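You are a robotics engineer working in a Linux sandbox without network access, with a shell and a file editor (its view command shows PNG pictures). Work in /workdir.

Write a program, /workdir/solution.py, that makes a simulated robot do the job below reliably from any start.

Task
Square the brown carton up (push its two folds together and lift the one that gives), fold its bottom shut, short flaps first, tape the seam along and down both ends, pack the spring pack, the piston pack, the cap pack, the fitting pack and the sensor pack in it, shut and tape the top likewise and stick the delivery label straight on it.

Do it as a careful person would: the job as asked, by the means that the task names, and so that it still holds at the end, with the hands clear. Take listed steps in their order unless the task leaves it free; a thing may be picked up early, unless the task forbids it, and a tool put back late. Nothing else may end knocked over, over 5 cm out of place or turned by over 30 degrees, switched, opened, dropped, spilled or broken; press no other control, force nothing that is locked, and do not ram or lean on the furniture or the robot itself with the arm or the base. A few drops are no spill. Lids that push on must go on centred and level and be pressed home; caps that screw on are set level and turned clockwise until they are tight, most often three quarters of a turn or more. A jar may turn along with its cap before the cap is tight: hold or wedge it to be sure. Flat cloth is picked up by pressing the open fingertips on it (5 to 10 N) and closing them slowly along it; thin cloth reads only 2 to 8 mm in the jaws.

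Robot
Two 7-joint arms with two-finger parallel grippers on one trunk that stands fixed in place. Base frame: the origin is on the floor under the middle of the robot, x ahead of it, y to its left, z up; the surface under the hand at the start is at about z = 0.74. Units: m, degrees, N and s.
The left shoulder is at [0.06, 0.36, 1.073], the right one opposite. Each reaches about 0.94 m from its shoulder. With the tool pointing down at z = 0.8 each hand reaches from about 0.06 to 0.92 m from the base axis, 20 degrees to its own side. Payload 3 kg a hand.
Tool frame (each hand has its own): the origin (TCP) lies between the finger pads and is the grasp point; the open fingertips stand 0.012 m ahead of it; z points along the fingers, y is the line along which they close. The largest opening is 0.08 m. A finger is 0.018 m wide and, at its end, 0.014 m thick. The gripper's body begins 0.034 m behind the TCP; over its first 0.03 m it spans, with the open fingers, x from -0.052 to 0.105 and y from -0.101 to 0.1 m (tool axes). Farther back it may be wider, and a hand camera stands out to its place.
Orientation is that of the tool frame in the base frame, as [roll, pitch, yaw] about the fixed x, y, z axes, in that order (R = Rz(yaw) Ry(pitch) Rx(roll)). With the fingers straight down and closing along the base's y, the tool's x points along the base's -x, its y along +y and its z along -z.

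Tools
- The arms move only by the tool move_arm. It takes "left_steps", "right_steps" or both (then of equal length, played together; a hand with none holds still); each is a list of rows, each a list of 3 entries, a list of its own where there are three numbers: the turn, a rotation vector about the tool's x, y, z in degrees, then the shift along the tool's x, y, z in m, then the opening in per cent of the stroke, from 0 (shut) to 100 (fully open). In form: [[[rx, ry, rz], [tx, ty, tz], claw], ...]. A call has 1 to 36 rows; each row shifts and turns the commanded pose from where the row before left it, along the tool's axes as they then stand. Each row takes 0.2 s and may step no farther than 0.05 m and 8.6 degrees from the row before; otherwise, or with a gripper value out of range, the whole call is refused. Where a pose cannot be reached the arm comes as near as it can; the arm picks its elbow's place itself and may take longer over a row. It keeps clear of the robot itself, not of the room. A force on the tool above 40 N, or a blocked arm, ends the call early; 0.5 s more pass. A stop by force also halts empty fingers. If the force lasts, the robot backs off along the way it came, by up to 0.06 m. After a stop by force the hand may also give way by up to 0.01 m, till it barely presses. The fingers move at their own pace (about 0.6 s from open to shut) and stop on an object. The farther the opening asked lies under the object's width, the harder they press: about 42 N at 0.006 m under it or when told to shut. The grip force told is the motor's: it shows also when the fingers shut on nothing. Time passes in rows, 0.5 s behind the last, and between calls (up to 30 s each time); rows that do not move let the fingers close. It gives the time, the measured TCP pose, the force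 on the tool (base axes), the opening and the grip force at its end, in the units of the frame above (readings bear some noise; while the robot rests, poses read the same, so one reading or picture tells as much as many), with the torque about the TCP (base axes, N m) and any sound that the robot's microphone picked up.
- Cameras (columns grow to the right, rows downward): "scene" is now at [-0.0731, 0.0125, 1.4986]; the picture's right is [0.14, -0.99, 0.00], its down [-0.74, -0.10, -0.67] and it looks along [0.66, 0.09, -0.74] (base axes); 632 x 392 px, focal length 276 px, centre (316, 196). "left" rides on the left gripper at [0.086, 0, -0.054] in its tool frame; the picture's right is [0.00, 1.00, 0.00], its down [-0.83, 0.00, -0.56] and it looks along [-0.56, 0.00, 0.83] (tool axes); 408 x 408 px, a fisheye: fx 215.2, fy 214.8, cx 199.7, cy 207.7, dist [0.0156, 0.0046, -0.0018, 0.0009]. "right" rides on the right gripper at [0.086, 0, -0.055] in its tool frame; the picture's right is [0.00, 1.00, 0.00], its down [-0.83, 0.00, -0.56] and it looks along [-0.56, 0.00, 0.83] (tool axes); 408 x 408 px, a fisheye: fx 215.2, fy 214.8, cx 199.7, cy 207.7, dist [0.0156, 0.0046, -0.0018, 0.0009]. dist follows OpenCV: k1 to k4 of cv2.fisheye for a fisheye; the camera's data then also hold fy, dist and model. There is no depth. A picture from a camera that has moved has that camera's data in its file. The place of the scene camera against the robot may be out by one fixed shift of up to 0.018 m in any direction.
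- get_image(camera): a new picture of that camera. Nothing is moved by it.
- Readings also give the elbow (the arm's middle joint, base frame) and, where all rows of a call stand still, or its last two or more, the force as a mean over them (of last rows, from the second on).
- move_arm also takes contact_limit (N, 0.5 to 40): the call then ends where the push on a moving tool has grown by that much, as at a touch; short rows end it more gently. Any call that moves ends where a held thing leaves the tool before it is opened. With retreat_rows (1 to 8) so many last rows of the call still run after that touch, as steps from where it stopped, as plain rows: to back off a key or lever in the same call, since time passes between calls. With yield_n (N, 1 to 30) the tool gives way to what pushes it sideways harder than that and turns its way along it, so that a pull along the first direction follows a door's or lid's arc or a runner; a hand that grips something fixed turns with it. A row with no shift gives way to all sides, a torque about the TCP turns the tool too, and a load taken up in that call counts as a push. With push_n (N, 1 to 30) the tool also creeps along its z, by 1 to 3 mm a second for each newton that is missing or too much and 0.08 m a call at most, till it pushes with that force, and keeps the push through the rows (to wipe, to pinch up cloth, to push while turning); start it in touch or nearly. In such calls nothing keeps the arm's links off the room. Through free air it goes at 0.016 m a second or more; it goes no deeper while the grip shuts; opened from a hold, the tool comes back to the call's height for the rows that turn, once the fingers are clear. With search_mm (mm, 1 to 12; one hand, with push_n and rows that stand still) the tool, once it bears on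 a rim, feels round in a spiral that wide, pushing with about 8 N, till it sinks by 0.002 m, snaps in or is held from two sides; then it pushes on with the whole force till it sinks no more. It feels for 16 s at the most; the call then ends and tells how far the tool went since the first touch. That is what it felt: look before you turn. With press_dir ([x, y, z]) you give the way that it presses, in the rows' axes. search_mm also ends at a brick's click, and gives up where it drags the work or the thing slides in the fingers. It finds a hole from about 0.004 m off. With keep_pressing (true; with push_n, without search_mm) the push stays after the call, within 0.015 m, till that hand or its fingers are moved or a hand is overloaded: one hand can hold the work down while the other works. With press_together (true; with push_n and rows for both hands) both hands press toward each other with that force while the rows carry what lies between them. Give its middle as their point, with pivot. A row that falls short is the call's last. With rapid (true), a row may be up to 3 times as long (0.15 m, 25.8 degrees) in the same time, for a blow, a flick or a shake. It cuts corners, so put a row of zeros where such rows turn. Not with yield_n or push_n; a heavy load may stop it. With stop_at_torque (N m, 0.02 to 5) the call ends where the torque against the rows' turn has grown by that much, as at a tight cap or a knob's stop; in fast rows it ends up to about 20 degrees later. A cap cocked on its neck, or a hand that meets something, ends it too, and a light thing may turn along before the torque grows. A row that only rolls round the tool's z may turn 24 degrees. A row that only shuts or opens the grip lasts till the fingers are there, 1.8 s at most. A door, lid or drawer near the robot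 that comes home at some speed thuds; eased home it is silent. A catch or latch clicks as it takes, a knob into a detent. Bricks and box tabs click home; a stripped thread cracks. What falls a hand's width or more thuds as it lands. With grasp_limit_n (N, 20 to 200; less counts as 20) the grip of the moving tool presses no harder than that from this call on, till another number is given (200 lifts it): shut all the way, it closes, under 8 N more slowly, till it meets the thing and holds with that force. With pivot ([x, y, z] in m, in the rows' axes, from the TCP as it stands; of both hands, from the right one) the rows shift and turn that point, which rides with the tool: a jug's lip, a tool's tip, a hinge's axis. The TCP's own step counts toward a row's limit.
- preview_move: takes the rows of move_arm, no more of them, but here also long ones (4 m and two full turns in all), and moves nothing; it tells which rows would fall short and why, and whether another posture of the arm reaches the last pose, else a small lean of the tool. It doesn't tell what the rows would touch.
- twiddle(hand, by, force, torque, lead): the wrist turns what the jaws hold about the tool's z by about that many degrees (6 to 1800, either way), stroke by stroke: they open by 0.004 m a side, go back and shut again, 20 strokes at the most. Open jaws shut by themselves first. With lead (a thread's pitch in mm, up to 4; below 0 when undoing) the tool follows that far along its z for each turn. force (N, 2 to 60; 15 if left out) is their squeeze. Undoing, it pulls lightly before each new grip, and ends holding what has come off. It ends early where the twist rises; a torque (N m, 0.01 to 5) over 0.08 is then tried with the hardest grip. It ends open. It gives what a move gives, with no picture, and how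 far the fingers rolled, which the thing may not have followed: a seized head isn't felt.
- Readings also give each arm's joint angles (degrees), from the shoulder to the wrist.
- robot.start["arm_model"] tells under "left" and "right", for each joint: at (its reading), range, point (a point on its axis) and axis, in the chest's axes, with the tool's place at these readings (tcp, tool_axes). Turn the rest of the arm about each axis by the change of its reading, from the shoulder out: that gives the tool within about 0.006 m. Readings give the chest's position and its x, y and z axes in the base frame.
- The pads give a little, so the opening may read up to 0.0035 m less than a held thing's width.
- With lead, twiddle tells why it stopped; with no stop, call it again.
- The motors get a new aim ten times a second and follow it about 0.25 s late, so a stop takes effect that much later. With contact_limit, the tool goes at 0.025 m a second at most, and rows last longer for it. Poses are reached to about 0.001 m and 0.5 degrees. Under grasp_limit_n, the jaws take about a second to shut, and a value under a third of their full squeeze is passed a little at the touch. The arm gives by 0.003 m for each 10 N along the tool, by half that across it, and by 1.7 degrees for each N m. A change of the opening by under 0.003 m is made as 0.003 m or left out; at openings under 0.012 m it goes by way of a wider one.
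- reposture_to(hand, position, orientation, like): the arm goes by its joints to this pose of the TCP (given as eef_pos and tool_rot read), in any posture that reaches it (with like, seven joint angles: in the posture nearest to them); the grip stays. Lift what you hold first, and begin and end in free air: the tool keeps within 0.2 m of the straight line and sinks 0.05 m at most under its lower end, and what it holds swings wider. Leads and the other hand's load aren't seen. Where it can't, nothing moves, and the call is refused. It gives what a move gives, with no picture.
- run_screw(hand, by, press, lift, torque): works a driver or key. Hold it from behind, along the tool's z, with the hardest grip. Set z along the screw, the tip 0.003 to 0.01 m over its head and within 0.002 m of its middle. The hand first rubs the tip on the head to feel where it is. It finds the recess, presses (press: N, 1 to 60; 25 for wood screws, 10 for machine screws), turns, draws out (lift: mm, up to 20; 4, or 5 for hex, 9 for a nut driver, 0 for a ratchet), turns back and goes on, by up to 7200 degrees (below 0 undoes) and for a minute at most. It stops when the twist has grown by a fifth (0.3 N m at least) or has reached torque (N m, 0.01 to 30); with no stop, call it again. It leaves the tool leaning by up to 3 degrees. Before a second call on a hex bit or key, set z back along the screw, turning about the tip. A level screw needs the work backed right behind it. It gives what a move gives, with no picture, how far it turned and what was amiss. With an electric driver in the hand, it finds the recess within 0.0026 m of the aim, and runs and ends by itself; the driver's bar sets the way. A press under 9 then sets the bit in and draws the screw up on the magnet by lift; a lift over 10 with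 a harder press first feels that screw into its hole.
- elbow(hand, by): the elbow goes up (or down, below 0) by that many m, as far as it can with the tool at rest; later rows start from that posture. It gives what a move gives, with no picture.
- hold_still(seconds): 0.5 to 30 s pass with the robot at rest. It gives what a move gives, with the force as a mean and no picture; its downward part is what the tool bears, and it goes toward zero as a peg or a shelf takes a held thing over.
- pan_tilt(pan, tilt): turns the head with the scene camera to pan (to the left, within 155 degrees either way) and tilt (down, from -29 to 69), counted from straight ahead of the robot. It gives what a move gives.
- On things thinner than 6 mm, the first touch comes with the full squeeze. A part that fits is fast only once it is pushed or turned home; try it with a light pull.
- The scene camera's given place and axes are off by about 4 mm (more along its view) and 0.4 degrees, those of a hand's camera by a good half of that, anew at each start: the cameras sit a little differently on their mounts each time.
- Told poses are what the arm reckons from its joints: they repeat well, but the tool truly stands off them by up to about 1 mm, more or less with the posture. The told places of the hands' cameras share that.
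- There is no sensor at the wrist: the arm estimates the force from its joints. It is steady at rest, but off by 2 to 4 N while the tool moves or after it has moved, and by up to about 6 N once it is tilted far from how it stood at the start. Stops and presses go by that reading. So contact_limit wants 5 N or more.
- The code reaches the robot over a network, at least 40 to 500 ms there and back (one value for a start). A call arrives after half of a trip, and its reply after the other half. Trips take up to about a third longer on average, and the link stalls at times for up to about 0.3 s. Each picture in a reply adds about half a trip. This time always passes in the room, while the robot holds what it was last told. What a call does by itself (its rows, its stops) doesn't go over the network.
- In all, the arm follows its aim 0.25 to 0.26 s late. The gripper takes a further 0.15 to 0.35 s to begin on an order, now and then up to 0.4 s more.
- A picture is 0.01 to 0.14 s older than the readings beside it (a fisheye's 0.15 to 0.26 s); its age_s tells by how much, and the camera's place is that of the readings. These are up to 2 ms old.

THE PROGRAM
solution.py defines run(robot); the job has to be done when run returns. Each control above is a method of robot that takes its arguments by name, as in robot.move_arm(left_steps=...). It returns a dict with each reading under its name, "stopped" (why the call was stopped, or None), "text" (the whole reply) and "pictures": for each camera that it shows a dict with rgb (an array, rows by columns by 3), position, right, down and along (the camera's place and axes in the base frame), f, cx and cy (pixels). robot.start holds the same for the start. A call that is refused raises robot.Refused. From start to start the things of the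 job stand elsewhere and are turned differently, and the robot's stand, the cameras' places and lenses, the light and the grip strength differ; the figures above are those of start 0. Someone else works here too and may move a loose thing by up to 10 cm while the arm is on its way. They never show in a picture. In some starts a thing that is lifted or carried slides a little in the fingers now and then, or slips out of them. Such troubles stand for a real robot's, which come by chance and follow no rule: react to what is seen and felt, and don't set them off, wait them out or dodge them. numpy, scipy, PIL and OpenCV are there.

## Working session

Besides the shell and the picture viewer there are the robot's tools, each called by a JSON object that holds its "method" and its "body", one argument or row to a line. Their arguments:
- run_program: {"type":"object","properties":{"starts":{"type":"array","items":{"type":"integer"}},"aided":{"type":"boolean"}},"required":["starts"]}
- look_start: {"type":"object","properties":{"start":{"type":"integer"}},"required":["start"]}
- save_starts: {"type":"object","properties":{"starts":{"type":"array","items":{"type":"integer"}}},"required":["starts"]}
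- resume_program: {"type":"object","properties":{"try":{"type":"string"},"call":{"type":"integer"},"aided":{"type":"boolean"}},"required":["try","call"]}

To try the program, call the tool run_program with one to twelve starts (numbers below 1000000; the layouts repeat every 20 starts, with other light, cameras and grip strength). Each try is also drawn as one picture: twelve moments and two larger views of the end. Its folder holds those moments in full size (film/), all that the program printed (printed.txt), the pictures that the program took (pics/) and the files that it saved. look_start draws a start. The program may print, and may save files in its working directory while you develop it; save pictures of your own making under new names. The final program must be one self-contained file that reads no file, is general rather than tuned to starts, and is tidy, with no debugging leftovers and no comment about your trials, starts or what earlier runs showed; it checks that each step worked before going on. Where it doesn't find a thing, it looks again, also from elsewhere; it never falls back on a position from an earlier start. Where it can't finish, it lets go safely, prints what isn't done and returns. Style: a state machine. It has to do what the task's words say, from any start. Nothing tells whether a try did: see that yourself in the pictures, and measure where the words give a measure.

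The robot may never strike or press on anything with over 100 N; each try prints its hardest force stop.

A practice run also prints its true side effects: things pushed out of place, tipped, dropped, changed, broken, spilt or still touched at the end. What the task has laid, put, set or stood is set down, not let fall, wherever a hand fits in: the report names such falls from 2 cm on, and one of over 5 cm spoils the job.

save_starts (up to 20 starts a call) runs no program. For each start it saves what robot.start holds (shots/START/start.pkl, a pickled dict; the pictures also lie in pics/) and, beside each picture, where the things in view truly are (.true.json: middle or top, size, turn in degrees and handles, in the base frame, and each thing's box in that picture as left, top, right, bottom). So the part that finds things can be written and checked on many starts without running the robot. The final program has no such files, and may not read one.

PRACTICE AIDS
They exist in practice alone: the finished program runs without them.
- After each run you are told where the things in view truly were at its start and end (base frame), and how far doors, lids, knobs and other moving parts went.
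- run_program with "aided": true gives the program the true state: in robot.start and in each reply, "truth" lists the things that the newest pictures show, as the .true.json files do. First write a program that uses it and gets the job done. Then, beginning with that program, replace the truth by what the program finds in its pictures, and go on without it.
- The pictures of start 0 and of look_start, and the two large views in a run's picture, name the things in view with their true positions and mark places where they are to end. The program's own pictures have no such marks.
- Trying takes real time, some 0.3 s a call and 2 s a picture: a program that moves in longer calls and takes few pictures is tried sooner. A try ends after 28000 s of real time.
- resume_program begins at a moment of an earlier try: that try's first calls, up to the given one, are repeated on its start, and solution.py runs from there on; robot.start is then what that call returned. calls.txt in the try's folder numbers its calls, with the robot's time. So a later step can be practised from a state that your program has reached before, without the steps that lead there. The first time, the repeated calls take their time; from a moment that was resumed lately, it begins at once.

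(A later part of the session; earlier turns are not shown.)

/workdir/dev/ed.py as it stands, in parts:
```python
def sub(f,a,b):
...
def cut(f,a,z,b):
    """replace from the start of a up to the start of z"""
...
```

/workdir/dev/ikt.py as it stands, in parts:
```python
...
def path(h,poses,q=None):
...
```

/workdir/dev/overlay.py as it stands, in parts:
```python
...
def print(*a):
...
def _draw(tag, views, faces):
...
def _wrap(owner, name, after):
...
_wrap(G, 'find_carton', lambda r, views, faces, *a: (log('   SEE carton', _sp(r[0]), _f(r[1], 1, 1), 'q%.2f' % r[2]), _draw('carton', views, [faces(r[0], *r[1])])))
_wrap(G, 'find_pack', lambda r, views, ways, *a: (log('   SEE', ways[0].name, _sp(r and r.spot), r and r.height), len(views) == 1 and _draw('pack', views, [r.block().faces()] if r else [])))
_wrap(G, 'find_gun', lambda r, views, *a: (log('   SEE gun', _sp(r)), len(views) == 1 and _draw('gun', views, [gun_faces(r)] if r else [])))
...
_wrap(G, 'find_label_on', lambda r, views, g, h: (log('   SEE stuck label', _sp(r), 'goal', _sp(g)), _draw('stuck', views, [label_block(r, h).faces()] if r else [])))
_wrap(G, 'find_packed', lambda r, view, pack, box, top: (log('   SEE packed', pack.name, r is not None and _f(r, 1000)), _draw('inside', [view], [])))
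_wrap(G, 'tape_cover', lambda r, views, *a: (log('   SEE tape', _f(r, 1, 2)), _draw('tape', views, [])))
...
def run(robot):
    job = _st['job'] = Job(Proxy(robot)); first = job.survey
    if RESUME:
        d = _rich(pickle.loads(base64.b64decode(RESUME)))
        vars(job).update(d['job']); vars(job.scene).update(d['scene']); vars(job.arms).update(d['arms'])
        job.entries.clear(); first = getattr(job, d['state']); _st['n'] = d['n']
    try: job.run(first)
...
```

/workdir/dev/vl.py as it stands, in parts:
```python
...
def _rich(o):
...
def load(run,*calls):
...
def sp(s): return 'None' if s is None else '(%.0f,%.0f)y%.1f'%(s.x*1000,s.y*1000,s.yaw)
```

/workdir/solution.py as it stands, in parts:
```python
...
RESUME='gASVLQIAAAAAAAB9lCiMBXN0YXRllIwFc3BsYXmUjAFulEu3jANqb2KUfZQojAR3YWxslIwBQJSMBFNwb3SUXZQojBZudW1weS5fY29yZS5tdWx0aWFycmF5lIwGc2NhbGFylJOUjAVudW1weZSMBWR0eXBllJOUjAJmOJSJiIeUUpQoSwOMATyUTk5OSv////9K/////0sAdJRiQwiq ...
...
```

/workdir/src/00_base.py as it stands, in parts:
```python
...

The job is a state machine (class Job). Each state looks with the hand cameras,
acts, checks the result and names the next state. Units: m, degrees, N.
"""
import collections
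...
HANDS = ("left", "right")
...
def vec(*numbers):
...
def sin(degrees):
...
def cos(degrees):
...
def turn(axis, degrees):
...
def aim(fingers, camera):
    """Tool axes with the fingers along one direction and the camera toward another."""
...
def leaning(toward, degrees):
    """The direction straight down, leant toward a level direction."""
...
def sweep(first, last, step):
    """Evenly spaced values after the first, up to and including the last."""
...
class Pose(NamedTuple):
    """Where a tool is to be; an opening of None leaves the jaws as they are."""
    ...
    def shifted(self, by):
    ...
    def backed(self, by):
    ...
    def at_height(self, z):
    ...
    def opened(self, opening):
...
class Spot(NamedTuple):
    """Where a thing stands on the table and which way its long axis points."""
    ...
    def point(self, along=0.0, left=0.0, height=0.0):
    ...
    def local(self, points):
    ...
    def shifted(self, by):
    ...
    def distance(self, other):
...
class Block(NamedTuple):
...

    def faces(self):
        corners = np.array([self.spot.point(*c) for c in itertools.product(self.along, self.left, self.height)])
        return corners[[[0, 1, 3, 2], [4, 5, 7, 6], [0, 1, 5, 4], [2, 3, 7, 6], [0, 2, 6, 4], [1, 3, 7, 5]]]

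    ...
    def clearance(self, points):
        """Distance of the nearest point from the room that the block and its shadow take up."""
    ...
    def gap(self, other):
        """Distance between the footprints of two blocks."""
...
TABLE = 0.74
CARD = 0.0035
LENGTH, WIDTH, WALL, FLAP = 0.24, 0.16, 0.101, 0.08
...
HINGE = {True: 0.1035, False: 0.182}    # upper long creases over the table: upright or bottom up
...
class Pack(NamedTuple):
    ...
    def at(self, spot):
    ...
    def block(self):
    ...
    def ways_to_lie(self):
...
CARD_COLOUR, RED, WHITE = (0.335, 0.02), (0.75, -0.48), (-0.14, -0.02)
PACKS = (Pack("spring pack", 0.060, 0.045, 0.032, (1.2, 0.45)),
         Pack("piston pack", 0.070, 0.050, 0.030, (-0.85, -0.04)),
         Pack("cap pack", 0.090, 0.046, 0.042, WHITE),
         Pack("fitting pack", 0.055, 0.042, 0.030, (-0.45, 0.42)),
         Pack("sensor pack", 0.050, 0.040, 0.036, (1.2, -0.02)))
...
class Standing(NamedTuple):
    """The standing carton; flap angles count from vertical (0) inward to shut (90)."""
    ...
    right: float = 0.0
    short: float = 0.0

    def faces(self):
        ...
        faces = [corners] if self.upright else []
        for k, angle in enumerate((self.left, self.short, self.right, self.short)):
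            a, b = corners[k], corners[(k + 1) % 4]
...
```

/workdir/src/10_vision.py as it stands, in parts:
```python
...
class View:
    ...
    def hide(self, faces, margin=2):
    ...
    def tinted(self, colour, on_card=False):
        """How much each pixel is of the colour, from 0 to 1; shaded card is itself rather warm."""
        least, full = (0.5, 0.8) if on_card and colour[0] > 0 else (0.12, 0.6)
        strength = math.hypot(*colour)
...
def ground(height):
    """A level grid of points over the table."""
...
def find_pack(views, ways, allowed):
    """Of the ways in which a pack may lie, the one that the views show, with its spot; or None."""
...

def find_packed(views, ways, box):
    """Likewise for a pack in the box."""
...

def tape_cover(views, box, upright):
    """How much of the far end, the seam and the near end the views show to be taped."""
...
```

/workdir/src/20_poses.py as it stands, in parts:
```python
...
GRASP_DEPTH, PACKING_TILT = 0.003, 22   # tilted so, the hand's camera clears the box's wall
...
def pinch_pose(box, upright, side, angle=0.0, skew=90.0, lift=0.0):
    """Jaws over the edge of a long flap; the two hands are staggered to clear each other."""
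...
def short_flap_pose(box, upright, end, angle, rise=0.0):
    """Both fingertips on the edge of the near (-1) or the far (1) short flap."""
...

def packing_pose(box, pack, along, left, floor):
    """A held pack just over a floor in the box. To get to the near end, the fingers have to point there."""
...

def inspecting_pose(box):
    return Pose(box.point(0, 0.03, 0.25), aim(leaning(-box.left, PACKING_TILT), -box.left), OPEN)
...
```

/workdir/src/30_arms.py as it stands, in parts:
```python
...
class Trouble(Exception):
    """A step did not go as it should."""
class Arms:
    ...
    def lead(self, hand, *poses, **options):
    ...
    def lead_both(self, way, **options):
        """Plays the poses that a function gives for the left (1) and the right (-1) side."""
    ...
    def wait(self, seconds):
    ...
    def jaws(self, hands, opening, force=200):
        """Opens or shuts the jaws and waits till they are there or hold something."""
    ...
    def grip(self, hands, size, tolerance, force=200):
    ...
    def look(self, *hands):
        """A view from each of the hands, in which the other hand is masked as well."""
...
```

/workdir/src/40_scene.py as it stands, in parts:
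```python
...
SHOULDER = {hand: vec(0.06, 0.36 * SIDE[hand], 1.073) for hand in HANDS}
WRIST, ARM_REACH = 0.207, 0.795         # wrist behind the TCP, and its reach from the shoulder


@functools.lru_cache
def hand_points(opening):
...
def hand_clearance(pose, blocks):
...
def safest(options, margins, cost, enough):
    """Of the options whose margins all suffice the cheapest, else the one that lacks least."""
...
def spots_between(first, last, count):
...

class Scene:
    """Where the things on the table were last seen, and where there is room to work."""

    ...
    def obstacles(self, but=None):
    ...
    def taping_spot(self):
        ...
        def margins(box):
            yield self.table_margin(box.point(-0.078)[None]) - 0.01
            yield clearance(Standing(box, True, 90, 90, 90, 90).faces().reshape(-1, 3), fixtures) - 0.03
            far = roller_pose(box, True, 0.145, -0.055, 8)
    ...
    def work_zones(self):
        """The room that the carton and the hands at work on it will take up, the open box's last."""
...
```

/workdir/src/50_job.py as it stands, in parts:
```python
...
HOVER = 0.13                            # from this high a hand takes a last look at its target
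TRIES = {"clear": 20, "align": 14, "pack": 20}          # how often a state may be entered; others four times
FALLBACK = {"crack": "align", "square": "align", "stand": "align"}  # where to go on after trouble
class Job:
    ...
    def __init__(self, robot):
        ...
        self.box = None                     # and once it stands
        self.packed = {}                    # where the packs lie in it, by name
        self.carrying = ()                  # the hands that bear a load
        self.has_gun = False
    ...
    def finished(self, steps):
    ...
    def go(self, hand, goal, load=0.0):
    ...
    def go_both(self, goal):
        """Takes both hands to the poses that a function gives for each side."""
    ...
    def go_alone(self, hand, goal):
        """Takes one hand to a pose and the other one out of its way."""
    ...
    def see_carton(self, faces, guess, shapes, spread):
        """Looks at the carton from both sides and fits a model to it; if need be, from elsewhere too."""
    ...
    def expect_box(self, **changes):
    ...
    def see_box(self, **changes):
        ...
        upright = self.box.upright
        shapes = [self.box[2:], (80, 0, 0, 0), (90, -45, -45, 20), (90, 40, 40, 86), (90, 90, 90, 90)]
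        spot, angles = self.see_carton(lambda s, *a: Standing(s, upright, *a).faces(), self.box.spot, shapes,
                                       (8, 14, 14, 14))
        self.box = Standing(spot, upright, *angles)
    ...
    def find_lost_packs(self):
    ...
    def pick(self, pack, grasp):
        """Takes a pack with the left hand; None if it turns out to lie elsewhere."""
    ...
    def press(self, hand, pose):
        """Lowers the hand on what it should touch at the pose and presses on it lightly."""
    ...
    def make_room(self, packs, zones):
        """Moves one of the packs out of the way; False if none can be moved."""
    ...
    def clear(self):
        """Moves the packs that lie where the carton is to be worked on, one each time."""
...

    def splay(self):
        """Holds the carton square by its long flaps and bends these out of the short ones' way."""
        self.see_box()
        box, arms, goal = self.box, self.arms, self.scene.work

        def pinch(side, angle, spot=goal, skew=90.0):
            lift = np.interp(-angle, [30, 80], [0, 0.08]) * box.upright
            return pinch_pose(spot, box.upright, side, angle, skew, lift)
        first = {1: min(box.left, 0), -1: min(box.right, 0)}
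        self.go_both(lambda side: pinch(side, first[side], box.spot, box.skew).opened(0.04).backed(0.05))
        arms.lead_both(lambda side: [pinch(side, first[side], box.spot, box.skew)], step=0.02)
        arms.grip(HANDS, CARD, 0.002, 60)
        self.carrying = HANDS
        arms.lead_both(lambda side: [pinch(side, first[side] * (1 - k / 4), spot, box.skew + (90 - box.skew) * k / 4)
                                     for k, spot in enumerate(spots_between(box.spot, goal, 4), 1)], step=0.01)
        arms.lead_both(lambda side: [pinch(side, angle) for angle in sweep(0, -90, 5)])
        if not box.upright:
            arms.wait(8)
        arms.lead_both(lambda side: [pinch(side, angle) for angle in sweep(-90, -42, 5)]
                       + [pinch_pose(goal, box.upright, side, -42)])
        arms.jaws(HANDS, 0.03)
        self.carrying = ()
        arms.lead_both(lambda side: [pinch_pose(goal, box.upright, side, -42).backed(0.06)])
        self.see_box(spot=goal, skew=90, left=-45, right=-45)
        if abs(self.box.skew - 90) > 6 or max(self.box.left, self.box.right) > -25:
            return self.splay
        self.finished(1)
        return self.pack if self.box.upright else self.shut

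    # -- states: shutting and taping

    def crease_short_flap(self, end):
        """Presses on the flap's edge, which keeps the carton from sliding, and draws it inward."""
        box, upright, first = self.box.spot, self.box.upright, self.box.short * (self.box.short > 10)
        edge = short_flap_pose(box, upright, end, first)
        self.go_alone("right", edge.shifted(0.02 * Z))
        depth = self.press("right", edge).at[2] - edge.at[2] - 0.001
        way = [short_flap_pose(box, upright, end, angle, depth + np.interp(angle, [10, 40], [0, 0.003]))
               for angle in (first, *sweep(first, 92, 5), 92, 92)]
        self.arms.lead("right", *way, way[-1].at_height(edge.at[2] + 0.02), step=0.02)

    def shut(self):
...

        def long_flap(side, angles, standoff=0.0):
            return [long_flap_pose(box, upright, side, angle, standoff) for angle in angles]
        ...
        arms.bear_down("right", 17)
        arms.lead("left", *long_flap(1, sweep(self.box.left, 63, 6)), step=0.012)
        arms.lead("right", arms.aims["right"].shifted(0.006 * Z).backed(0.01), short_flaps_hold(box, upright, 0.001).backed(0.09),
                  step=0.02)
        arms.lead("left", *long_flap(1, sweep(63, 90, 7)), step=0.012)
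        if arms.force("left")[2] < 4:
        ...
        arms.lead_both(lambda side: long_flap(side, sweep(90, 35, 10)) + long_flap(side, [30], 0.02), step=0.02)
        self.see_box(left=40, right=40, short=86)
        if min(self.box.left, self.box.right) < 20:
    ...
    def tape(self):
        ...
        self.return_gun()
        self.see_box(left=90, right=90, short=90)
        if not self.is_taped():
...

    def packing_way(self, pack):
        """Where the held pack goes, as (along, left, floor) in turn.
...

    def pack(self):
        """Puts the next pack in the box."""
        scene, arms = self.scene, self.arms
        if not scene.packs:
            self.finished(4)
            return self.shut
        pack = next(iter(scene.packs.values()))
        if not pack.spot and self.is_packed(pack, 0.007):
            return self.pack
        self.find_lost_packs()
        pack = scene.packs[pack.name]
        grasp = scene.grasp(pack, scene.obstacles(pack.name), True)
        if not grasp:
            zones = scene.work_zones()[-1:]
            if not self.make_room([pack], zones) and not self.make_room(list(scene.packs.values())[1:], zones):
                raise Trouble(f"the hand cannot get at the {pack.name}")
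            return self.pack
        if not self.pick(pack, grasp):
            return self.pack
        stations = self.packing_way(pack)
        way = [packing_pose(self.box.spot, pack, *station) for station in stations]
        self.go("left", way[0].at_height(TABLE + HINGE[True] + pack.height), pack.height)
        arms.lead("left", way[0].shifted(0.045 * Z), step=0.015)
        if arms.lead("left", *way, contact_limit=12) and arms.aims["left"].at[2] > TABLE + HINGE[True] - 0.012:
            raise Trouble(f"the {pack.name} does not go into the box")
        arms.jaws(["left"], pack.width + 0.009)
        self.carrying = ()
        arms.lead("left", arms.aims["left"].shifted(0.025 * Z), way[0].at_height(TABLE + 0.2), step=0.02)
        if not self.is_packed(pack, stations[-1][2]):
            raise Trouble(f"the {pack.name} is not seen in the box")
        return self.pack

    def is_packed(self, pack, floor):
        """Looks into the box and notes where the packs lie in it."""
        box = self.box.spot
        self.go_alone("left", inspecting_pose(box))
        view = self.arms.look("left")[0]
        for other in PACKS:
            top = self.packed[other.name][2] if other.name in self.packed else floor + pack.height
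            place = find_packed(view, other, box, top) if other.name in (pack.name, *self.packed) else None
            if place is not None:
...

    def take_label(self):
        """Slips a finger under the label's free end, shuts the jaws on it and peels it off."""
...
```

```bash
cd /workdir; python3 - <<'E'
import sys; sys.path.insert(0,'dev')
from ed import *
cut('vision','def find_packed(','def tape_cover(','''def find_packed(view, ways, box, others):
    """Likewise for a pack in the box, among others whose labels are as white as it may be."""
    view = copy.copy(view)
    for other in others * (ways[0].colour == WHITE):
        view.hide(other.block().faces(), 0)
    inside = (abs(box.local(ground(0))[..., :2]) < vec(LENGTH, WIDTH) / 2).all(-1)
    pack = find_pack([view], ways, inside)
    return pack if pack and (abs(box.local(pack.spot.point())[:2]) < vec(LENGTH, WIDTH) / 2).all() else None


''')
cut('poses','def packing_pose(','def inspecting_pose(','''def packing_pitch(along):
    """To get to the near end of the box, the fingers have to point there."""
    return np.interp(along, [-0.042, -0.029, -0.015], [28, 18, 0])


def packing_pose(box, pack, along, left, floor):
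    """A held pack just over a floor in the box."""
    pitch = packing_pitch(along)
    axes = turn(box.left, pitch) @ aim(leaning(-box.left, PACKING_TILT), -box.left)
    rise = 0.003 + (pack.height - GRASP_DEPTH) * cos(pitch) + pack.width / 2 * sin(pitch)
    return Pose(box.point(along, left, floor + rise), axes)


def landed(box, pack, along, left, floor):
    """How the pack lies once it is let go there."""
    x, y, _ = box.point(along - np.interp(packing_pitch(along), [0, 18], [0, 0.012]), left)
    return pack._replace(spot=Spot(x, y, box.yaw + 90), floor=floor)


''')
sub('scene','''class Scene:
''','''def packing_way(box, pack, packed):
    """Where a held pack goes among the packed ones, as (along, left, floor) in turn; or None.

    The hand only fits in near the middle, so the first three packs push each other
    toward the near end, and the last two go on top of them.
    """
    def margins(station):
        lying = landed(box, pack, *station)
        yield WALL - 0.002 - lying.top
        yield hand_clearance(packing_pose(box, pack, *station).opened(pack.width + 0.009), [other.block() for other in packed])
        yield min((other.block().gap(lying.block()) for other in packed if other.top > lying.floor + 0.004), default=1.0)
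        if lying.floor > 2 * CARD:
            yield max(-other.block().clearance(lying.spot.point()[None]) - 0.008 for other in packed if other.top == lying.floor)

    def cost(station):
        lying = landed(box, pack, *station)
        return lying.floor + min((other.spot.distance(lying.spot) for other in packed if other.top == lying.floor), default=0.0)
    if len(packed) < len(PUSHES):
        way = [(along, -0.012, floor) for along, floor in PUSHES[len(packed)]]
        if min(margins(way[0])) > -0.006:
            return way
    floors = [2 * CARD] + [other.top for other in packed]
    options = itertools.product(np.arange(-0.042, 0.016, 0.003), (-0.012, -0.02, -0.03, -0.004), floors)
    station, margin = safest(options, margins, cost, 0.002)
    return [station] if margin > -0.004 else None


class Scene:
''')
sub('scene','''WRIST, ARM_REACH = 0.207, 0.795         # wrist behind the TCP, and its reach from the shoulder
''','''WRIST, ARM_REACH = 0.207, 0.795         # wrist behind the TCP, and its reach from the shoulder
PUSHES = (((-0.031, 0.02), (-0.042, 0.007)), ((0.012, 0.007), (-0.029, 0.007)),
          ((0.015, 0.012), (0.0, 0.012), (0.016, 0.012), (0.016, 0.0035)))     # the first packs' ways, as (along, floor)
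''')
sub('job',"        self.packed = {}                    # where the packs lie in it, by name\n","        self.packed = []                    # the packs as they lie in it\n")
cut('job','    def packing_way(self, pack):','    def take_label(self):','''    def pack(self):
        """Puts the next pack in the box."""
        scene, arms, box = self.scene, self.arms, self.box.spot
        if not scene.packs:
            self.finished(4)
            return self.shut
        pack = next(iter(scene.packs.values()))
        if not pack.spot and self.see_packed(pack._replace(floor=2 * CARD).ways_to_lie()):
            return self.pack
        self.find_lost_packs()
        pack = scene.packs[pack.name]
        grasp = scene.grasp(pack, scene.obstacles(pack.name), True)
        if not grasp:
            zones = scene.work_zones()[-1:]
            if not self.make_room([pack], zones) and not self.make_room(list(scene.packs.values())[1:], zones):
                raise Trouble(f"the hand cannot get at the {pack.name}")
            return self.pack
        stations = packing_way(box, pack, self.packed)
        if not stations:
            raise Trouble(f"there is no room in the box for the {pack.name}")
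        if not self.pick(pack, grasp):
            return self.pack
        way = [packing_pose(box, pack, *station) for station in stations]
        self.go("left", way[0].at_height(TABLE + HINGE[True] + pack.height), pack.height)
        arms.lead("left", way[0].shifted(0.045 * Z), step=0.015)
        if arms.lead("left", *way, contact_limit=12) and arms.aims["left"].at[2] > TABLE + HINGE[True] - 0.012:
            raise Trouble(f"the {pack.name} does not go into the box")
        arms.jaws(["left"], pack.width + 0.009)
        self.carrying = ()
        arms.lead("left", arms.aims["left"].shifted(0.025 * Z), way[0].at_height(TABLE + 0.2), step=0.02)
        lying = landed(box, pack, *stations[-1])
        if not self.see_packed([lying]):
            self.note_packed(lying)
        return self.pack

    def see_packed(self, ways):
        """Looks into the box for a pack that lies in one of these ways, and for where the others are now."""
        box = self.box.spot
        self.go_alone("left", inspecting_pose(box))
        view = self.arms.look("left")[0]
        if len(self.packed) < len(PUSHES):
            self.packed = [find_packed(view, [other], box, []) or other for other in self.packed]
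        pack = find_packed(view, ways, box, self.packed)
        if pack:
            under = [other.top for other in self.packed if other.block().clearance(pack.spot.point()[None]) < 0]
            self.note_packed(pack._replace(floor=max([pack.floor] + under)))
        return bool(pack)

    def note_packed(self, pack):
        self.packed.append(pack)
        del self.scene.packs[pack.name]

''')
s=open('dev/overlay.py').read()
a=s.index("_wrap(G, 'find_packed'"); b=s.index("\n",a)
s=s[:a]+s[b+1:]
s=s.replace("job.entries.clear(); first","job.packed = job.packed or []\n        job.entries.clear(); first")
s=s.replace("len(views) == 1 and _draw('pack', views","len(views) == 1 and _draw('pack_' + ways[0].name[:3], views")
open('dev/overlay.py','w').write(s)
E
cat > /tmp/t.py <<'E'
exec(open('/workdir/dev/vl.py').read())
box=Spot(.58,-.18,0); packed=[]
for c,p in zip((215,230,245,261,None),PACKS):
    t=time.time(); w=packing_way(box,p,packed); print(p.name,np.array(w).round(3).tolist(),round(time.time()-t,1))
    if not c: break
    v=load('059_start13',c)[0]
    if len(packed)<3: packed=[find_packed(v,[o],box,[]) or o for o in packed]
    packed.append(find_packed(v,[landed(box,p,*w[-1])],box,packed)); print([(sp(o.spot),o.floor) for o in packed])
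E
python3 /tmp/t.py
```

```text
Traceback (most recent call last):
  File "/tmp/t.py", line 4, in <module>
    t=time.time(); w=packing_way(box,p,packed); print(p.name,np.array(w).round(3).tolist(),round(time.time()-t,1))
                     ~~~~~~~~~~~^^^^^^^^^^^^^^
  File "40_scene", line 82, in packing_way
  File "40_scene", line 75, in margins
ValueError: max() iterable argument is empty
```

```bash
cd /workdir; python3 - <<'E'
import sys; sys.path.insert(0,'dev')
from ed import *
sub('scene',"if min(margins(way[0])) > -0.006:","if min(margins((*way[0][:2], 2 * CARD))) > -0.006:")
E
python3 /tmp/t.py
```

```text
spring pack [[-0.031, -0.012, 0.02], [-0.042, -0.012, 0.007]] 0.0
[('(525,-194)y88.1', 0.007)]
piston pack [[0.012, -0.012, 0.007], [-0.029, -0.012, 0.007]] 0.0
[('(487,-194)y91.0', 0.007), ('(540,-193)y90.1', 0.007)]
cap pack [[0.015, -0.012, 0.012], [0.0, -0.012, 0.012], [0.016, -0.012, 0.012], [0.016, -0.012, 0.004]] 0.0
[('(477,-194)y90.4', 0.007), ('(530,-193)y89.1', 0.007), ('(589,-192)y89.5', 0.0035)]
fitting pack [[0.009, -0.012, 0.046]] 0.1
[('(477,-194)y90.4', 0.007), ('(530,-193)y89.1', 0.007), ('(589,-192)y89.5', 0.0035), ('(534,-197)y89.9', 0.045500000000000006)]
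sensor pack [[0.015, -0.03, 0.046]] 0.2
```

```bash
cd /workdir; cat > /tmp/t2.py <<'E'
exec(open('/workdir/dev/vl.py').read())
box=Spot(.58,-.18,0)
packed=[PACKS[0]._replace(spot=Spot(.481,-.194,90),floor=.007),PACKS[1]._replace(spot=Spot(.53,-.193,89),floor=.007),PACKS[2]._replace(spot=Spot(.592,-.192,89.5),floor=.0035)]
p=PACKS[3]
for al in np.arange(-.042,-.02,.003):
    st=(al,-.012,packed[1].top); l=landed(box,p,*st)
    print(round(al,3),sp(l.spot),[round(hand_clearance(packing_pose(box,p,*st).opened(p.width+.009),[o.block()]),4) for o in packed],[round(o.block().gap(l.block()),4) for o in packed],round(-packed[1].block().clearance(l.spot.point()[None]),4))
E
python3 /tmp/t2.py
```

```text
-0.042 (526,-192)y90.0 [np.float64(0.0335), np.float64(0.0108), np.float64(0.0024)] [np.float64(0.0015), np.float64(-0.0087), np.float64(0.0216)] 0.021
-0.039 (529,-192)y90.0 [np.float64(0.032), np.float64(0.0119), np.float64(-0.0011)] [np.float64(0.0045), np.float64(-0.0087), np.float64(0.0186)] 0.024
-0.036 (532,-192)y90.0 [np.float64(0.0305), np.float64(0.0123), np.float64(-0.0018)] [np.float64(0.0075), np.float64(-0.0088), np.float64(0.0157)] 0.023
-0.033 (535,-192)y90.0 [np.float64(0.029), np.float64(0.0126), np.float64(-0.0009)] [np.float64(0.0105), np.float64(-0.0093), np.float64(0.0127)] 0.02
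-0.03 (538,-192)y90.0 [np.float64(0.0274), np.float64(0.0142), np.float64(-0.0001)] [np.float64(0.0135), np.float64(-0.0123), np.float64(0.0097)] 0.017
-0.027 (543,-192)y90.0 [np.float64(0.025), np.float64(0.0185), np.float64(0.0012)] [np.float64(0.0182), np.float64(-0.017), np.float64(0.005)] 0.0123
-0.024 (548,-192)y90.0 [np.float64(0.0245), np.float64(0.0229), np.float64(0.0026)] [np.float64(0.0238), np.float64(-0.0224), np.float64(-0.0005)] 0.0067
-0.021 (554,-192)y90.0 [np.float64(0.0211), np.float64(0.0212), np.float64(0.0039)] [np.float64(0.0294), np.float64(-0.0223), np.float64(-0.0061)] 0.0012
```

```bash
cd /workdir; python3 - <<'E'
import sys; sys.path.insert(0,'dev')
from ed import *
sub('scene',"yield WALL - 0.002 - lying.top","yield WALL - 2 * CARD - lying.top")
sub('scene',"[None]) - 0.008 for other in packed","[None]) - 0.012 for other in packed")
sub('scene',"""safest(options, margins, cost, 0.002)
    return [station] if margin > -0.004 else None""","""safest(options, margins, cost, -0.003)
    return [station] if margin > -0.006 else None""")
E
python3 /tmp/t.py | grep "pack \["; python3 - <<'E'
import pickle
exec(open('/workdir/dev/vl.py').read())
d=pickle.load(open('/workdir/runs/059_start13/snap261.pkl','rb'))
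def pl(p): return ('@','Pack',[p.name,p.length,p.width,p.height,p.colour,('@','Spot',list(p.spot)),p.floor])
d['job']['packed']=[pl(p) for p in (PACKS[0]._replace(spot=Spot(.481,-.194,90),floor=.007),PACKS[1]._replace(spot=Spot(.53,-.193,89),floor=.007),PACKS[2]._replace(spot=Spot(.592,-.192,89.5),floor=.0035),PACKS[3]._replace(spot=Spot(.532,-.197,90),floor=.037))]
pickle.dump(d,open('/workdir/runs/059_start13/snap261.pkl','wb'))
E
./build resume=059_start13:261 trouble=0
```

```text
spring pack [[-0.031, -0.012, 0.02], [-0.042, -0.012, 0.007]] 0.0
piston pack [[0.012, -0.012, 0.007], [-0.029, -0.012, 0.007]] 0.0
cap pack [[0.015, -0.012, 0.012], [0.0, -0.012, 0.012], [0.016, -0.012, 0.012], [0.016, -0.012, 0.004]] 0.0
fitting pack [[-0.039, -0.012, 0.037]] 0.1
sensor pack [[0.009, -0.012, 0.046]] 0.1
['align', 'clear', 'crack', 'label', 'pack', 'shut', 'splay', 'square', 'stand', 'survey', 'tape', 'turn_over']
```

{"method": "resume_program", "body": {
  "try": "059_start13",
  "call": 261,
  "aided": true
}}

```text
start 13: the program ran to its end; ended at 622 s after 30 calls; force stops 1, the hardest at 51 N; side effects: sp carton right top is still touched; picture: runs/060_start13/film.png
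truly, at the start (base frame, m): brown carton middle [0.536, -0.172, 0.742], turned -85.0 degrees; spring pack middle [0.488, 0.286, 0.756], turned 34.0 degrees; brown carton inside top [0.492, -0.176, 0.823], turned -85.0 degrees; piston pack middle [0.543, 0.091, 0.755], turned 63.0 degrees; cap pack middle [0.629, 0.245, 0.761], turned 54.0 degrees; fitting pack middle [0.634, 0.141, 0.755], turned 30.0 degrees; sensor pack middle [0.735, 0.003, 0.758], turned -82.0 degrees; delivery label middle [0.75, 0.157, 0.815], turned -95.0 degrees; brown carton left wall middle [0.532, -0.132, 0.748], turned to 2.0 degrees (shut 90.0, open 0.0); brown carton left bottom flap middle [0.445, -0.141, 0.748], turned to 0.0 degrees (shut 90.0, open 0.0); brown carton front bottom flap middle [0.445, -0.181, 0.742], turned to 0.0 degrees (shut 90.0, open 0.0); brown carton left top flap middle [0.62, -0.124, 0.748], turned to 0.0 degrees (shut 90.0, open 0.0); brown carton back wall middle [0.552, -0.331, 0.751], turned to 178.0 degrees (shut 90.0, open 0.0); brown carton back bottom flap middle [0.461, -0.34, 0.751], turned to 0.0 degrees (shut 90.0, open 0.0); brown carton front top flap middle [0.627, -0.163, 0.742], turned to 0.0 degrees (shut 90.0, open 0.0); label feeder middle [0.775, 0.155, 0.777], turned -95.0 degrees
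truly, at the end (base frame, m): brown carton middle [0.661, -0.262, 0.792], turned 179.0 degrees; spring pack middle [0.564, -0.189, 0.763], turned 90.0 degrees; brown carton inside top [0.662, -0.18, 0.748], turned 179.0 degrees; piston pack middle [0.614, -0.19, 0.762], turned 90.0 degrees; cap pack middle [0.675, -0.188, 0.764], turned 89.0 degrees; fitting pack middle [0.612, -0.193, 0.792], turned -90.0 degrees; sensor pack middle [0.674, -0.188, 0.803], turned 90.0 degrees; delivery label middle [0.75, 0.157, 0.815], turned -95.0 degrees; brown carton right top flap middle [0.541, -0.179, 0.88], turned to 2.0 degrees (shut 90.0, open 0.0); brown carton right wall middle [0.54, -0.179, 0.792], turned to 89.8 degrees (shut 90.0, open 0.0); brown carton right bottom flap middle [0.581, -0.179, 0.745], turned to 89.7 degrees (shut 90.0, open 0.0); brown carton front top flap middle [0.661, -0.287, 0.875], turned to -38.9 degrees (shut 90.0, open 0.0); brown carton back top flap middle [0.663, -0.071, 0.873], turned to -42.2 degrees (shut 90.0, open 0.0); brown carton back wall middle [0.662, -0.098, 0.792], turned to 90.2 degrees (shut 90.0, open 0.0); brown carton front bottom flap middle [0.661, -0.221, 0.742], turned to 90.0 degrees (shut 90.0, open 0.0); brown carton back bottom flap middle [0.662, -0.139, 0.742], turned to 90.0 degrees (shut 90.0, open 0.0)
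truly, parts that move: brown carton left wall turns from 90 (shut) to 0 (open) degrees: 2 at the start, 2 to 89.9 on the way, 89.8 at the end; brown carton left bottom flap turns from 90 (shut) to 0 (open) degrees: 0 at the start, 0 to 89.8 on the way, 89.7 at the end; brown carton front bottom flap turns from 90 (shut) to 0 (open) degrees: 0 at the start, 0 to 90 on the way, 90 at the end; brown carton left top flap turns from 90 (shut) to 0 (open) degrees: 0 at the start, -1.9 to 43.7 on the way, 43.7 at the end; brown carton back wall turns from 90 (shut) to 0 (open) degrees: 178 at the start, 90.1 to 178 on the way, 90.2 at the end; brown carton back bottom flap turns from 90 (shut) to 0 (open) degrees: 0 at the start, 0 to 90 on the way, 90 at the end; brown carton front top flap turns from 90 (shut) to 0 (open) degrees: 0 at the start, -78.1 to 0.8 on the way, -38.9 at the end; brown carton back top flap turns from 90 (shut) to 0 (open) degrees: 0.1 at the start, -85.6 to 0.2 on the way, -42.2 at the end
[291] HALT stopped in row 19 (right hand): the force on the tool passed its limit at 51 N (the readings are from after the stop); the commanded pose is now 
[291] halted
[291] real 378 s
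```

```bash
cd /workdir; ./lg 060_start13 261 295; ls runs/060_start13/*.jpg;  ./lg 058_start13 90 120
```

```text
# /workdir/runs/060_start13
262 568s go_alone>go_both:1873 L(517,189,902) R(500,-500,1101) C=(579,-263,792)y180t90 spring=(482,-191,763)y90 piston=(532,-191,762)y90 cap=(593,-189,764)y89 fitting=(530,-194,792)y-90 sensor=(520,188,758)y-83 C_back_T=-42 label_feeder=(775,155,777)y-95 C_bac
     delivery_label=(750,157,815)y-95 C_left_T=-1 C_left_B=90
 SEE sensor pack (517,190)y96.5 0.036
265 571s pick:1873 L(517,190,803) C_left_wall=90
266 573s pick:1873 L(517,191,774)
267 574s grip>jaws:1873 L(517,191,774) o39.7/23N sensor=(517,188,758)y-83
268 575s pick:1873 L(517,190,793) o39.7/22N sensor=(517,188,777)y-83
269 583s go:1876 L(593,-192,881) o39.7/22N sensor=(593,-189,865)y90
270 584s :1877 L(592,-192,867) o39.7/22N sensor=(592,-189,851)y90
271 586s :1878 L(592,-192,822) o39.7/22N sensor=(592,-189,806)y90
272 588s jaws:1880 L(592,-192,822) sensor=(592,-189,803)y90
273 590s :1882 L(593,-191,940)
274 591s go_alone>go_both:1884 L(580,-149,990) R(500,-500,1101)
     C_front_B=90
 SEE sensor pack None None
==== pack (call 276, real 320 s)
==== shut (call 276, real 320 s)
277 598s see_carton>go_both:1698 L(493,-77,1140) R(492,-283,1140)
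 SEE carton (577,-182)y-0.4 (90.4,-41.5,-38.4,1.2) q0.94
281 603s go_alone>go_both:1704 L(500,260,1099) R(699,-182,952)
282 603s crease_short_flap>press:1704 R(699,-182,948)
283 605s crease_short_flap>press:1704 R(699,-182,932) miss7/0 STOP row 1 (right hand): touch
284 606s crease_short_flap>press:1704 R(700,-182,932)F(-1,0,5) miss3/0
285 612s crease_short_flap:1704 R(625,-182,952) C=(587,-262,792)y179t90 spring=(490,-190,763)y90 piston=(540,-190,762)y90 cap=(600,-189,764)y89 fitting=(538,-193,792)y-90 sensor=(599,-189,803)y90 C_left_T=44
286 614s go_alone>go_both:1704 L(500,260,1100) R(456,-180,952)
287 614s crease_short_flap>press:1704 R(456,-180,947)
288 616s crease_short_flap>press:1704 R(456,-180,932) miss7/0 STOP row 1 (right hand): touch
289 617s crease_short_flap>press:1704 R(456,-180,932)F(1,1,6) miss3/0
290 621s crease_short_flap:1704 R(530,-180,886)F(-1,0,4) miss66/1 q(29,10,-7,137,2,32,20) STOP row 19 (right hand): the force on the tool passed its limit at 51 N (the readings are from after th C=(661,-262,792)y179t90 spring=(564,-189,763)y90 piston=(614,-190
!!!! HALT row 19 (right hand): the force on the tool passed its limit at 51 N (the readings are from after the stop)
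!!!! halted
!!!! real 378 s
runs/060_start13/f264_pack_sen.jpg
runs/060_start13/f276_pack_sen.jpg
runs/060_start13/f280_carton.jpg
runs/060_start13/f291_trouble.jpg
# /workdir/runs/058_start13
91 192s see_carton>go_both:1651 L(492,-78,1141) R(495,-285,1140) C=(582,-262,871)y0t90 spring=(488,286,756)y34 piston=(543,91,755)y63 cap=(595,245,761)y54 fitting=(634,141,755)y30 sensor=(520,188,758)y-83 delivery_label=(750,157,815)y-95 C_front_B=-42 C_back_B
 SEE carton (581,-181)y0.7 (89.0,-41.6,-42.1,3.2) q0.75
95 198s go_alone>go_both:1657 L(501,260,1101) R(703,-179,1030) 
96 199s crease_short_flap>press:1657 R(703,-179,1025)
97 201s crease_short_flap>press:1657 R(703,-179,1011) miss8/0 STOP row 1 (right hand): touch C=(582,-264,871)y1t90
98 202s crease_short_flap>press:1657 R(702,-179,1011)F(-0,-1,5) miss3/0 
99 208s crease_short_flap:1657 R(628,-180,1031) C=(579,-269,871)y3t90 C_right_B=44 C_right_wall=86 C_back_wall=94 C_left_wall=86
100 210s go_alone>go_both:1657 L(500,260,1100) R(459,-183,1030) 
101 210s crease_short_flap>press:1657 R(459,-183,1025)
102 212s crease_short_flap>press:1657 R(459,-183,1011) miss8/0 STOP row 1 (right hand): touch
103 213s crease_short_flap>press:1657 R(459,-183,1011)F(1,-1,5) miss3/0
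104 219s crease_short_flap:1657 R(532,-182,1030) C=(574,-267,871)y1t90 C_left_B=44 C_front_B=-48
105 223s go_both:1663 L(533,12,946)F(1,3,1) R(579,-166,1021) o0.0/18N
106 224s :1664 L(533,-38,946) R(579,-165,971) o0.0/17N
107 227s :1665 R(580,-166,918)F(-1,1,15) miss5/1 o0.0/18N C_right_B=82 C_left_B=82
108 228s bear_down:1666 R(580,-166,917)F(-1,0,15) miss5/1 o0.0/17N
109 233s :1667 L(535,-132,964)F(0,4,11) miss6/0 C=(577,-274,871)y1t90 C_back_B=44 C_back_wall=90 C_right_B=87 C_left_B=86 C_right_wall=90 C_left_wall=90
110 234s :1668 R(580,-228,976) o0.0/18N
111 236s :1670 L(536,-141,946)F(3,2,11) miss5/0 C_back_B=78 C_left_B=89 C_right_B=89
112 238s :1674 R(627,-324,944)
113 242s :1675 R(626,-223,943)F(0,-5,6) miss3/0 C=(578,-269,871)y2t90 C_back_B=82 C_front_B=85 C_back_T=1
114 245s hold_still wait:1676
115 247s :1677 L(534,-94,985) R(625,-267,983) miss2/0 C_front_B=43 C_back_B=42 C_right_B=87 C_left_B=87
116 253s see_carton>go_both:1678 L(492,-78,1140) R(495,-286,1138)
 SEE carton (573,-189)y1.7 (90.0,43.2,45.2,83.7) q0.87
==== tape (call 119, real 128 s)
120 258s slide_box>go_both:1731 L(571,-84,925) R(577,-294,925)
```

```bash
cd /workdir; python3 dev/crop.py 2>&1 | tail -2; cat dev/crop.py; cat dev/mont.py; python3 dev/mont.py /tmp/m.jpg 0.7 2 runs/060_start13/f276_pack_sen.jpg runs/060_start13/f291_trouble.jpg
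```

```text
    ^^^^^^^^^^^
ValueError: not enough values to unpack (expected 4, got 0)
import sys,pickle,cv2,numpy as np
# crop.py x0 y0 x1 y1 scale cols files
x0,y0,x1,y1=map(int,sys.argv[1:5]); s=float(sys.argv[5]); c=int(sys.argv[6]); I=[]
for f in sys.argv[7:]:
    a=pickle.load(open(f,'rb'))['rgb'] if f.endswith('pkl') else cv2.imread(f)[...,::-1]
    a=cv2.resize(np.clip(a[y0:y1,x0:x1]*1.5,0,255).astype(np.uint8),None,fx=s,fy=s,interpolation=cv2.INTER_CUBIC)
    cv2.putText(a,f.split('/')[-1],(3,12),0,0.45,(255,255,0)); I.append(a)
while len(I)%c: I.append(0*I[0])
cv2.imwrite('/workdir/v/a.png',np.vstack([np.hstack(I[i:i+c]) for i in range(0,len(I),c)])[...,::-1])
import sys,pickle,numpy as np
from PIL import Image,ImageDraw
def load(f):
    if f.endswith('.pkl'): return Image.fromarray(pickle.load(open(f,'rb'))['rgb'])
    return Image.open(f).convert('RGB')
out,scale,cols=sys.argv[1],float(sys.argv[2]),int(sys.argv[3])
fs=sys.argv[4:]
ims=[load(f) for f in fs]
ims=[i.resize((int(i.width*scale),int(i.height*scale)),Image.LANCZOS) for i in ims]
w=max(i.width for i in ims);h=max(i.height for i in ims)
M=Image.new('RGB',(w*min(cols,len(ims)),h*((len(ims)+cols-1)//cols)))
for k,i in enumerate(ims):
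    ImageDraw.Draw(i).text((4,4),fs[k].split('/')[-1],fill=(255,255,0))
    M.paste(i,((k%cols)*w,(k//cols)*h))
M.save(out)
```

View /tmp/m.jpg

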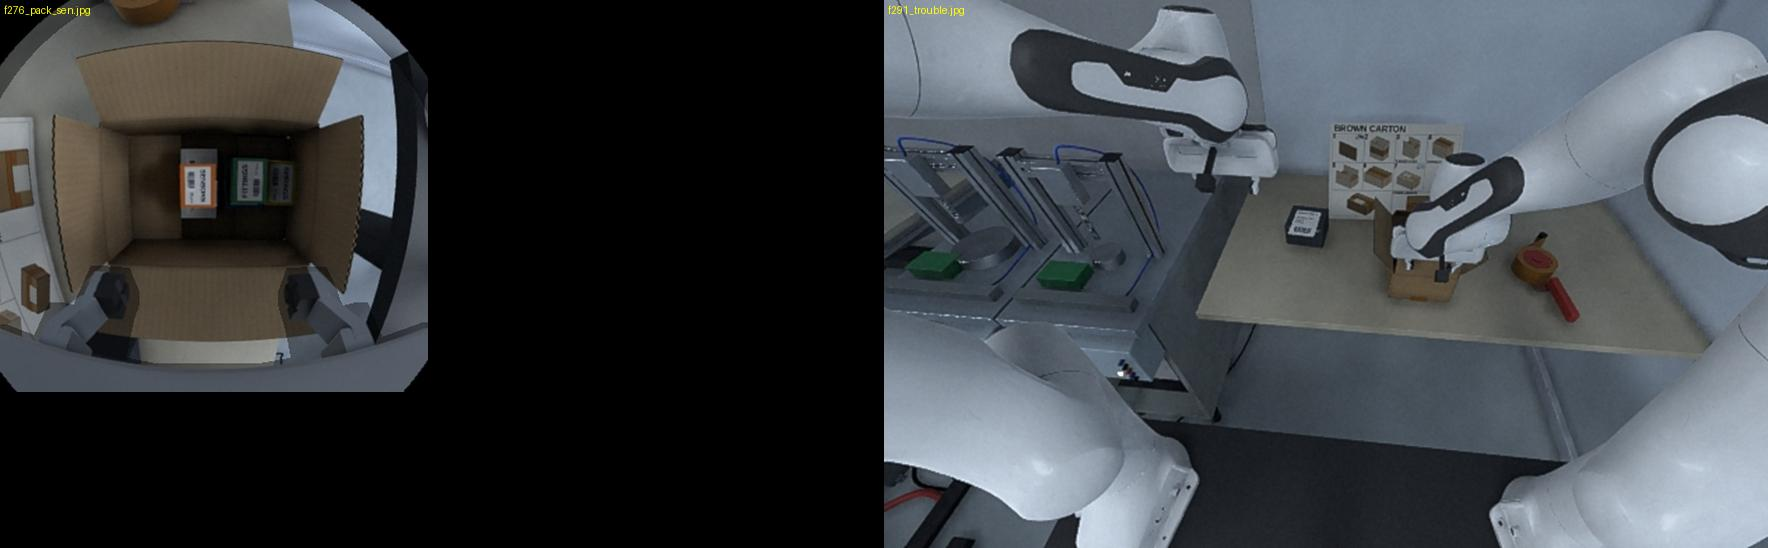

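```bash
cd /workdir; python3 - <<'E'
import sys; sys.path.insert(0,'dev')
from ed import *
sub('base',"    short: float = 0.0\n","    near: float = 0.0\n    far: float = 0.0\n")
sub('base',"(self.left, self.short, self.right, self.short)","(self.left, self.far, self.right, self.near)")
sub('scene',"Standing(box, True, 90, 90, 90, 90)","Standing(box, True, 90, 90, 90, 90, 90)")
sub('job','''        shapes = [self.box[2:], (80, 0, 0, 0), (90, -45, -45, 20), (90, 40, 40, 86), (90, 90, 90, 90)]
        spot, angles = self.see_carton(lambda s, *a: Standing(s, upright, *a).faces(), self.box.spot, shapes,
                                       (8, 14, 14, 14))''','''        shapes = [self.box[2:], (80, 0, 0, 0, 0), (90, -45, -45, 20, 20), (90, 40, 40, 86, 86), (90, 90, 90, 90, 90)]
        spot, angles = self.see_carton(lambda s, *a: Standing(s, upright, *a).faces(), self.box.spot, shapes,
                                       (8, 14, 14, 14, 14))''')
cut('job','    def splay(self):','        def long_flap(side','''    def splay(self):
        """Holds the carton square by its long flaps and bends these out of the short ones' way."""
        self.see_box()
        box, arms, goal = self.box, self.arms, self.scene.work

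        def pinch(side, angle, spot=goal, skew=90.0, lift=0.0):
            return pinch_pose(spot, box.upright, side, angle, skew, lift)

        def bend(first, last):
            arms.lead_both(lambda side: [pinch(side, angle, lift=np.interp(-angle, [42, 80], [0, 0.08]) * box.upright)
                                         for angle in sweep(first, last, 5)])
        first = {1: min(box.left, 0), -1: min(box.right, 0)}
        self.go_both(lambda side: pinch(side, first[side], box.spot, box.skew).opened(0.04).backed(0.05))
        arms.lead_both(lambda side: [pinch(side, first[side], box.spot, box.skew)], step=0.02)
        arms.grip(HANDS, CARD, 0.002, 60)
        self.carrying = HANDS
        arms.lead_both(lambda side: [pinch(side, first[side], spot, box.skew + (90 - box.skew) * k / 4)
                                     for k, spot in enumerate(spots_between(box.spot, goal, 4), 1)], step=0.01)
        if not box.upright or not box.is_splayed():
            bend(max(first.values()), -90)
            if not box.upright:
                arms.wait(8)
            bend(-90, -42)
            first = {1: -42, -1: -42}
        arms.jaws(HANDS, 0.03)
        self.carrying = ()
        arms.lead_both(lambda side: [pinch(side, first[side]).backed(0.06)])
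        self.expect_box(spot=goal, skew=90, left=first[1], right=first[-1])
        return self.inspect

    def inspect(self):
        """Looks at the open carton and names what it needs next."""
        self.see_box()
        box, goal = self.box, self.scene.work
        if abs(box.skew - 90) > 6 or not box.is_splayed() or box.spot.distance(goal) > 0.025 or abs(box.spot.yaw - goal.yaw) > 6:
            return self.splay
        self.finished(1)
        if box.upright and self.scene.packs:
            return self.pack
        return self.crease if min(box.near, box.far) < 30 else self.shut

    # -- states: shutting and taping

    def crease(self):
        """Presses on a short flap's edge, which keeps the carton from sliding, and draws it inward."""
        box, upright = self.box.spot, self.box.upright
        end, first = (1, self.box.far) if self.box.far < 30 else (-1, self.box.near)
        first *= first > 10
        edge = short_flap_pose(box, upright, end, first)
        self.go_alone("right", edge.shifted(0.02 * Z))
        depth = self.press("right", edge).at[2] - edge.at[2] - 0.001
        way = [short_flap_pose(box, upright, end, angle, depth + np.interp(angle, [10, 40], [0, 0.003]))
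               for angle in (first, *sweep(first, 92, 5))]
        if self.arms.lead("right", *way, contact_limit=25):
            raise Trouble("the fingers slipped off the short flap")
        way = [short_flap_pose(box, upright, end, angle, 0.002) for angle in sweep(92, 44, 8)]
        self.arms.lead("right", *way, way[-1].shifted(0.03 * Z), step=0.02)
        self.expect_box(**{"far" if end > 0 else "near": 44})
        return self.inspect

    def shut(self):
        """Holds the short flaps down and folds the long ones over them."""
        box, upright, arms = self.box.spot, self.box.upright, self.arms

''')
sub('base','''    def faces(self):
        spot = self.spot
        across''','''    def is_splayed(self):
        return max(self.left, self.right) < -25

    def faces(self):
        spot = self.spot
        across''')
sub('job',"self.see_box(left=40, right=40, short=86)","self.see_box(left=40, right=40, near=86, far=86)")
sub('job',"self.see_box(left=90, right=90, short=90)","self.see_box(left=90, right=90, near=90, far=90)")
sub('job',"""            self.finished(4)
            return self.shut""","""            self.finished(4)
            return self.inspect""")
cut('job','TRIES = {','\n\nclass Job','''TRIES = {"clear": 20, "align": 14, "inspect": 14, "crease": 6, "pack": 20}      # entries allowed; others have four
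FALLBACK = {"crack": "align", "square": "align", "stand": "align",              # where to go on after trouble
            "crease": "inspect", "shut": "inspect"}
''')
sub('job',"sweep(self.box.left, 63, 6)","sweep(self.box.left, 69, 6)")
sub('job',"sweep(63, 90, 7)","sweep(69, 90, 7)")
s=open('dev/overlay.py').read()
s=s.replace("job.packed = job.packed or []","job.packed = job.packed or []; job.box = job.box and len(d0[2]) == 6 and job.box._replace(far=job.box.near) or job.box")
s=s.replace("d = _rich(pickle.loads(base64.b64decode(RESUME)))","d = pickle.loads(base64.b64decode(RESUME)); d0 = d['job']['box']; d = _rich(d)")
open('dev/overlay.py','w').write(s)
E
cat > /tmp/t.py <<'E'
exec(open('/workdir/dev/vl.py').read())
v=load('060_start13',276)[0]
ims=[np.clip(v.picture['rgb']*1.5,0,255)[...,::-1]]+[np.repeat(np.clip(a*255,0,255)[...,None],3,2) for a in (v.warm/1.4,(v.green+.4)/.8,v.tinted(PACKS[4].colour,True),v.pack(PACKS[4].colour,True))]
cv2.imwrite('/tmp/m.jpg',cv2.resize(np.hstack([i[130:230,150:250] for i in ims]).astype(np.uint8),None,fx=2.5,fy=2.5))
print(v.warm[178,168:215].round(2),v.green[178,168:215].round(2))
E
python3 /tmp/t.py; ./build resume=060_start13:276 trouble=0
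```

```text
[ 0.81  1.19  1.55  1.3   1.14  1.14  1.08  0.74  0.31  0.05 -0.07 -0.13 -0.15 -0.16 -0.16 -0.16 -0.14 -0.12 -0.11 -0.1  -0.1  -0.1  -0.11 -0.11 -0.13 -0.14 -0.14 -0.12 -0.11 -0.1  -0.08 -0.01  0.17  0.51  0.9   0.95  0.7   0.43  0.24  0.09 -0.06
 -0.2  -0.2  -0.14 -0.11 -0.16 -0.25] [ 0.07  0.13  0.16  0.07  0.03  0.03  0.01 -0.04 -0.06 -0.05 -0.04 -0.04 -0.03 -0.03 -0.04 -0.04 -0.04 -0.04 -0.03 -0.03 -0.02 -0.03 -0.03 -0.03 -0.04 -0.04 -0.04 -0.03 -0.03 -0.03 -0.03 -0.05 -0.07 -0.08 -0.04 -0.02 -0.05 -0.07 -0.08 -0.09 -0.11
 -0.05  0.12  0.06 -0.04 -0.04 -0.07]
['align', 'clear', 'crack', 'crease', 'inspect', 'label', 'pack', 'shut', 'splay', 'square', 'stand', 'survey', 'tape', 'turn_over']
```

View /tmp/m.jpg

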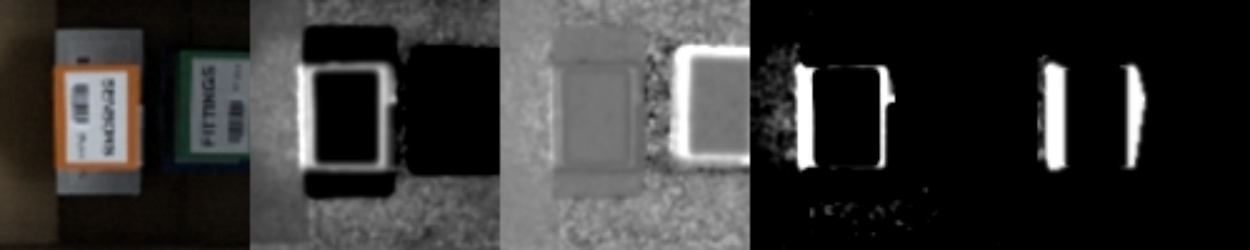

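```bash
cd /workdir; python3 - <<'E'
import sys; sys.path.insert(0,'dev')
from ed import *
sub('vision','''        least, full = (0.5, 0.8) if on_card and colour[0] > 0 else (0.12, 0.6)''','''        least, full = 0.12, 0.6
        if on_card and colour[0] > 0:
            least = np.interp(self.light, [-1.0, -0.4], [0.5, 0.28])
            full = least + 0.3''')
E
cat > /tmp/t.py <<'E'
exec(open('/workdir/dev/vl.py').read())
box=Spot(.58,-.18,0)
for run,c,ks in (('059_start13',215,[0,4]),('059_start13',230,[0,4]),('059_start13',261,[0,4]),('060_start13',276,[0,4])):
    v=load(run,c)[0]
    for k in ks:
        p=PACKS[k]._replace(floor=[.007,.007,.0035,.037,.045][k])
        r=find_packed(v,[p],box,[]); print(c,p.name,r and (sp(r.spot),r[1:4]))
E
python3 /tmp/t.py; ./build resume=060_start13:276 trouble=0
```

```text
215 spring pack ('(525,-194)y88.1', (0.06, 0.045, 0.032))
215 sensor pack None
230 spring pack ('(487,-194)y91.0', (0.06, 0.045, 0.032))
230 sensor pack None
261 spring pack ('(482,-194)y93.7', (0.06, 0.045, 0.032))
261 sensor pack None
276 spring pack None
276 sensor pack ('(592,-192)y88.1', (0.05, 0.04, 0.036))
['align', 'clear', 'crack', 'crease', 'inspect', 'label', 'pack', 'shut', 'splay', 'square', 'stand', 'survey', 'tape', 'turn_over']
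```

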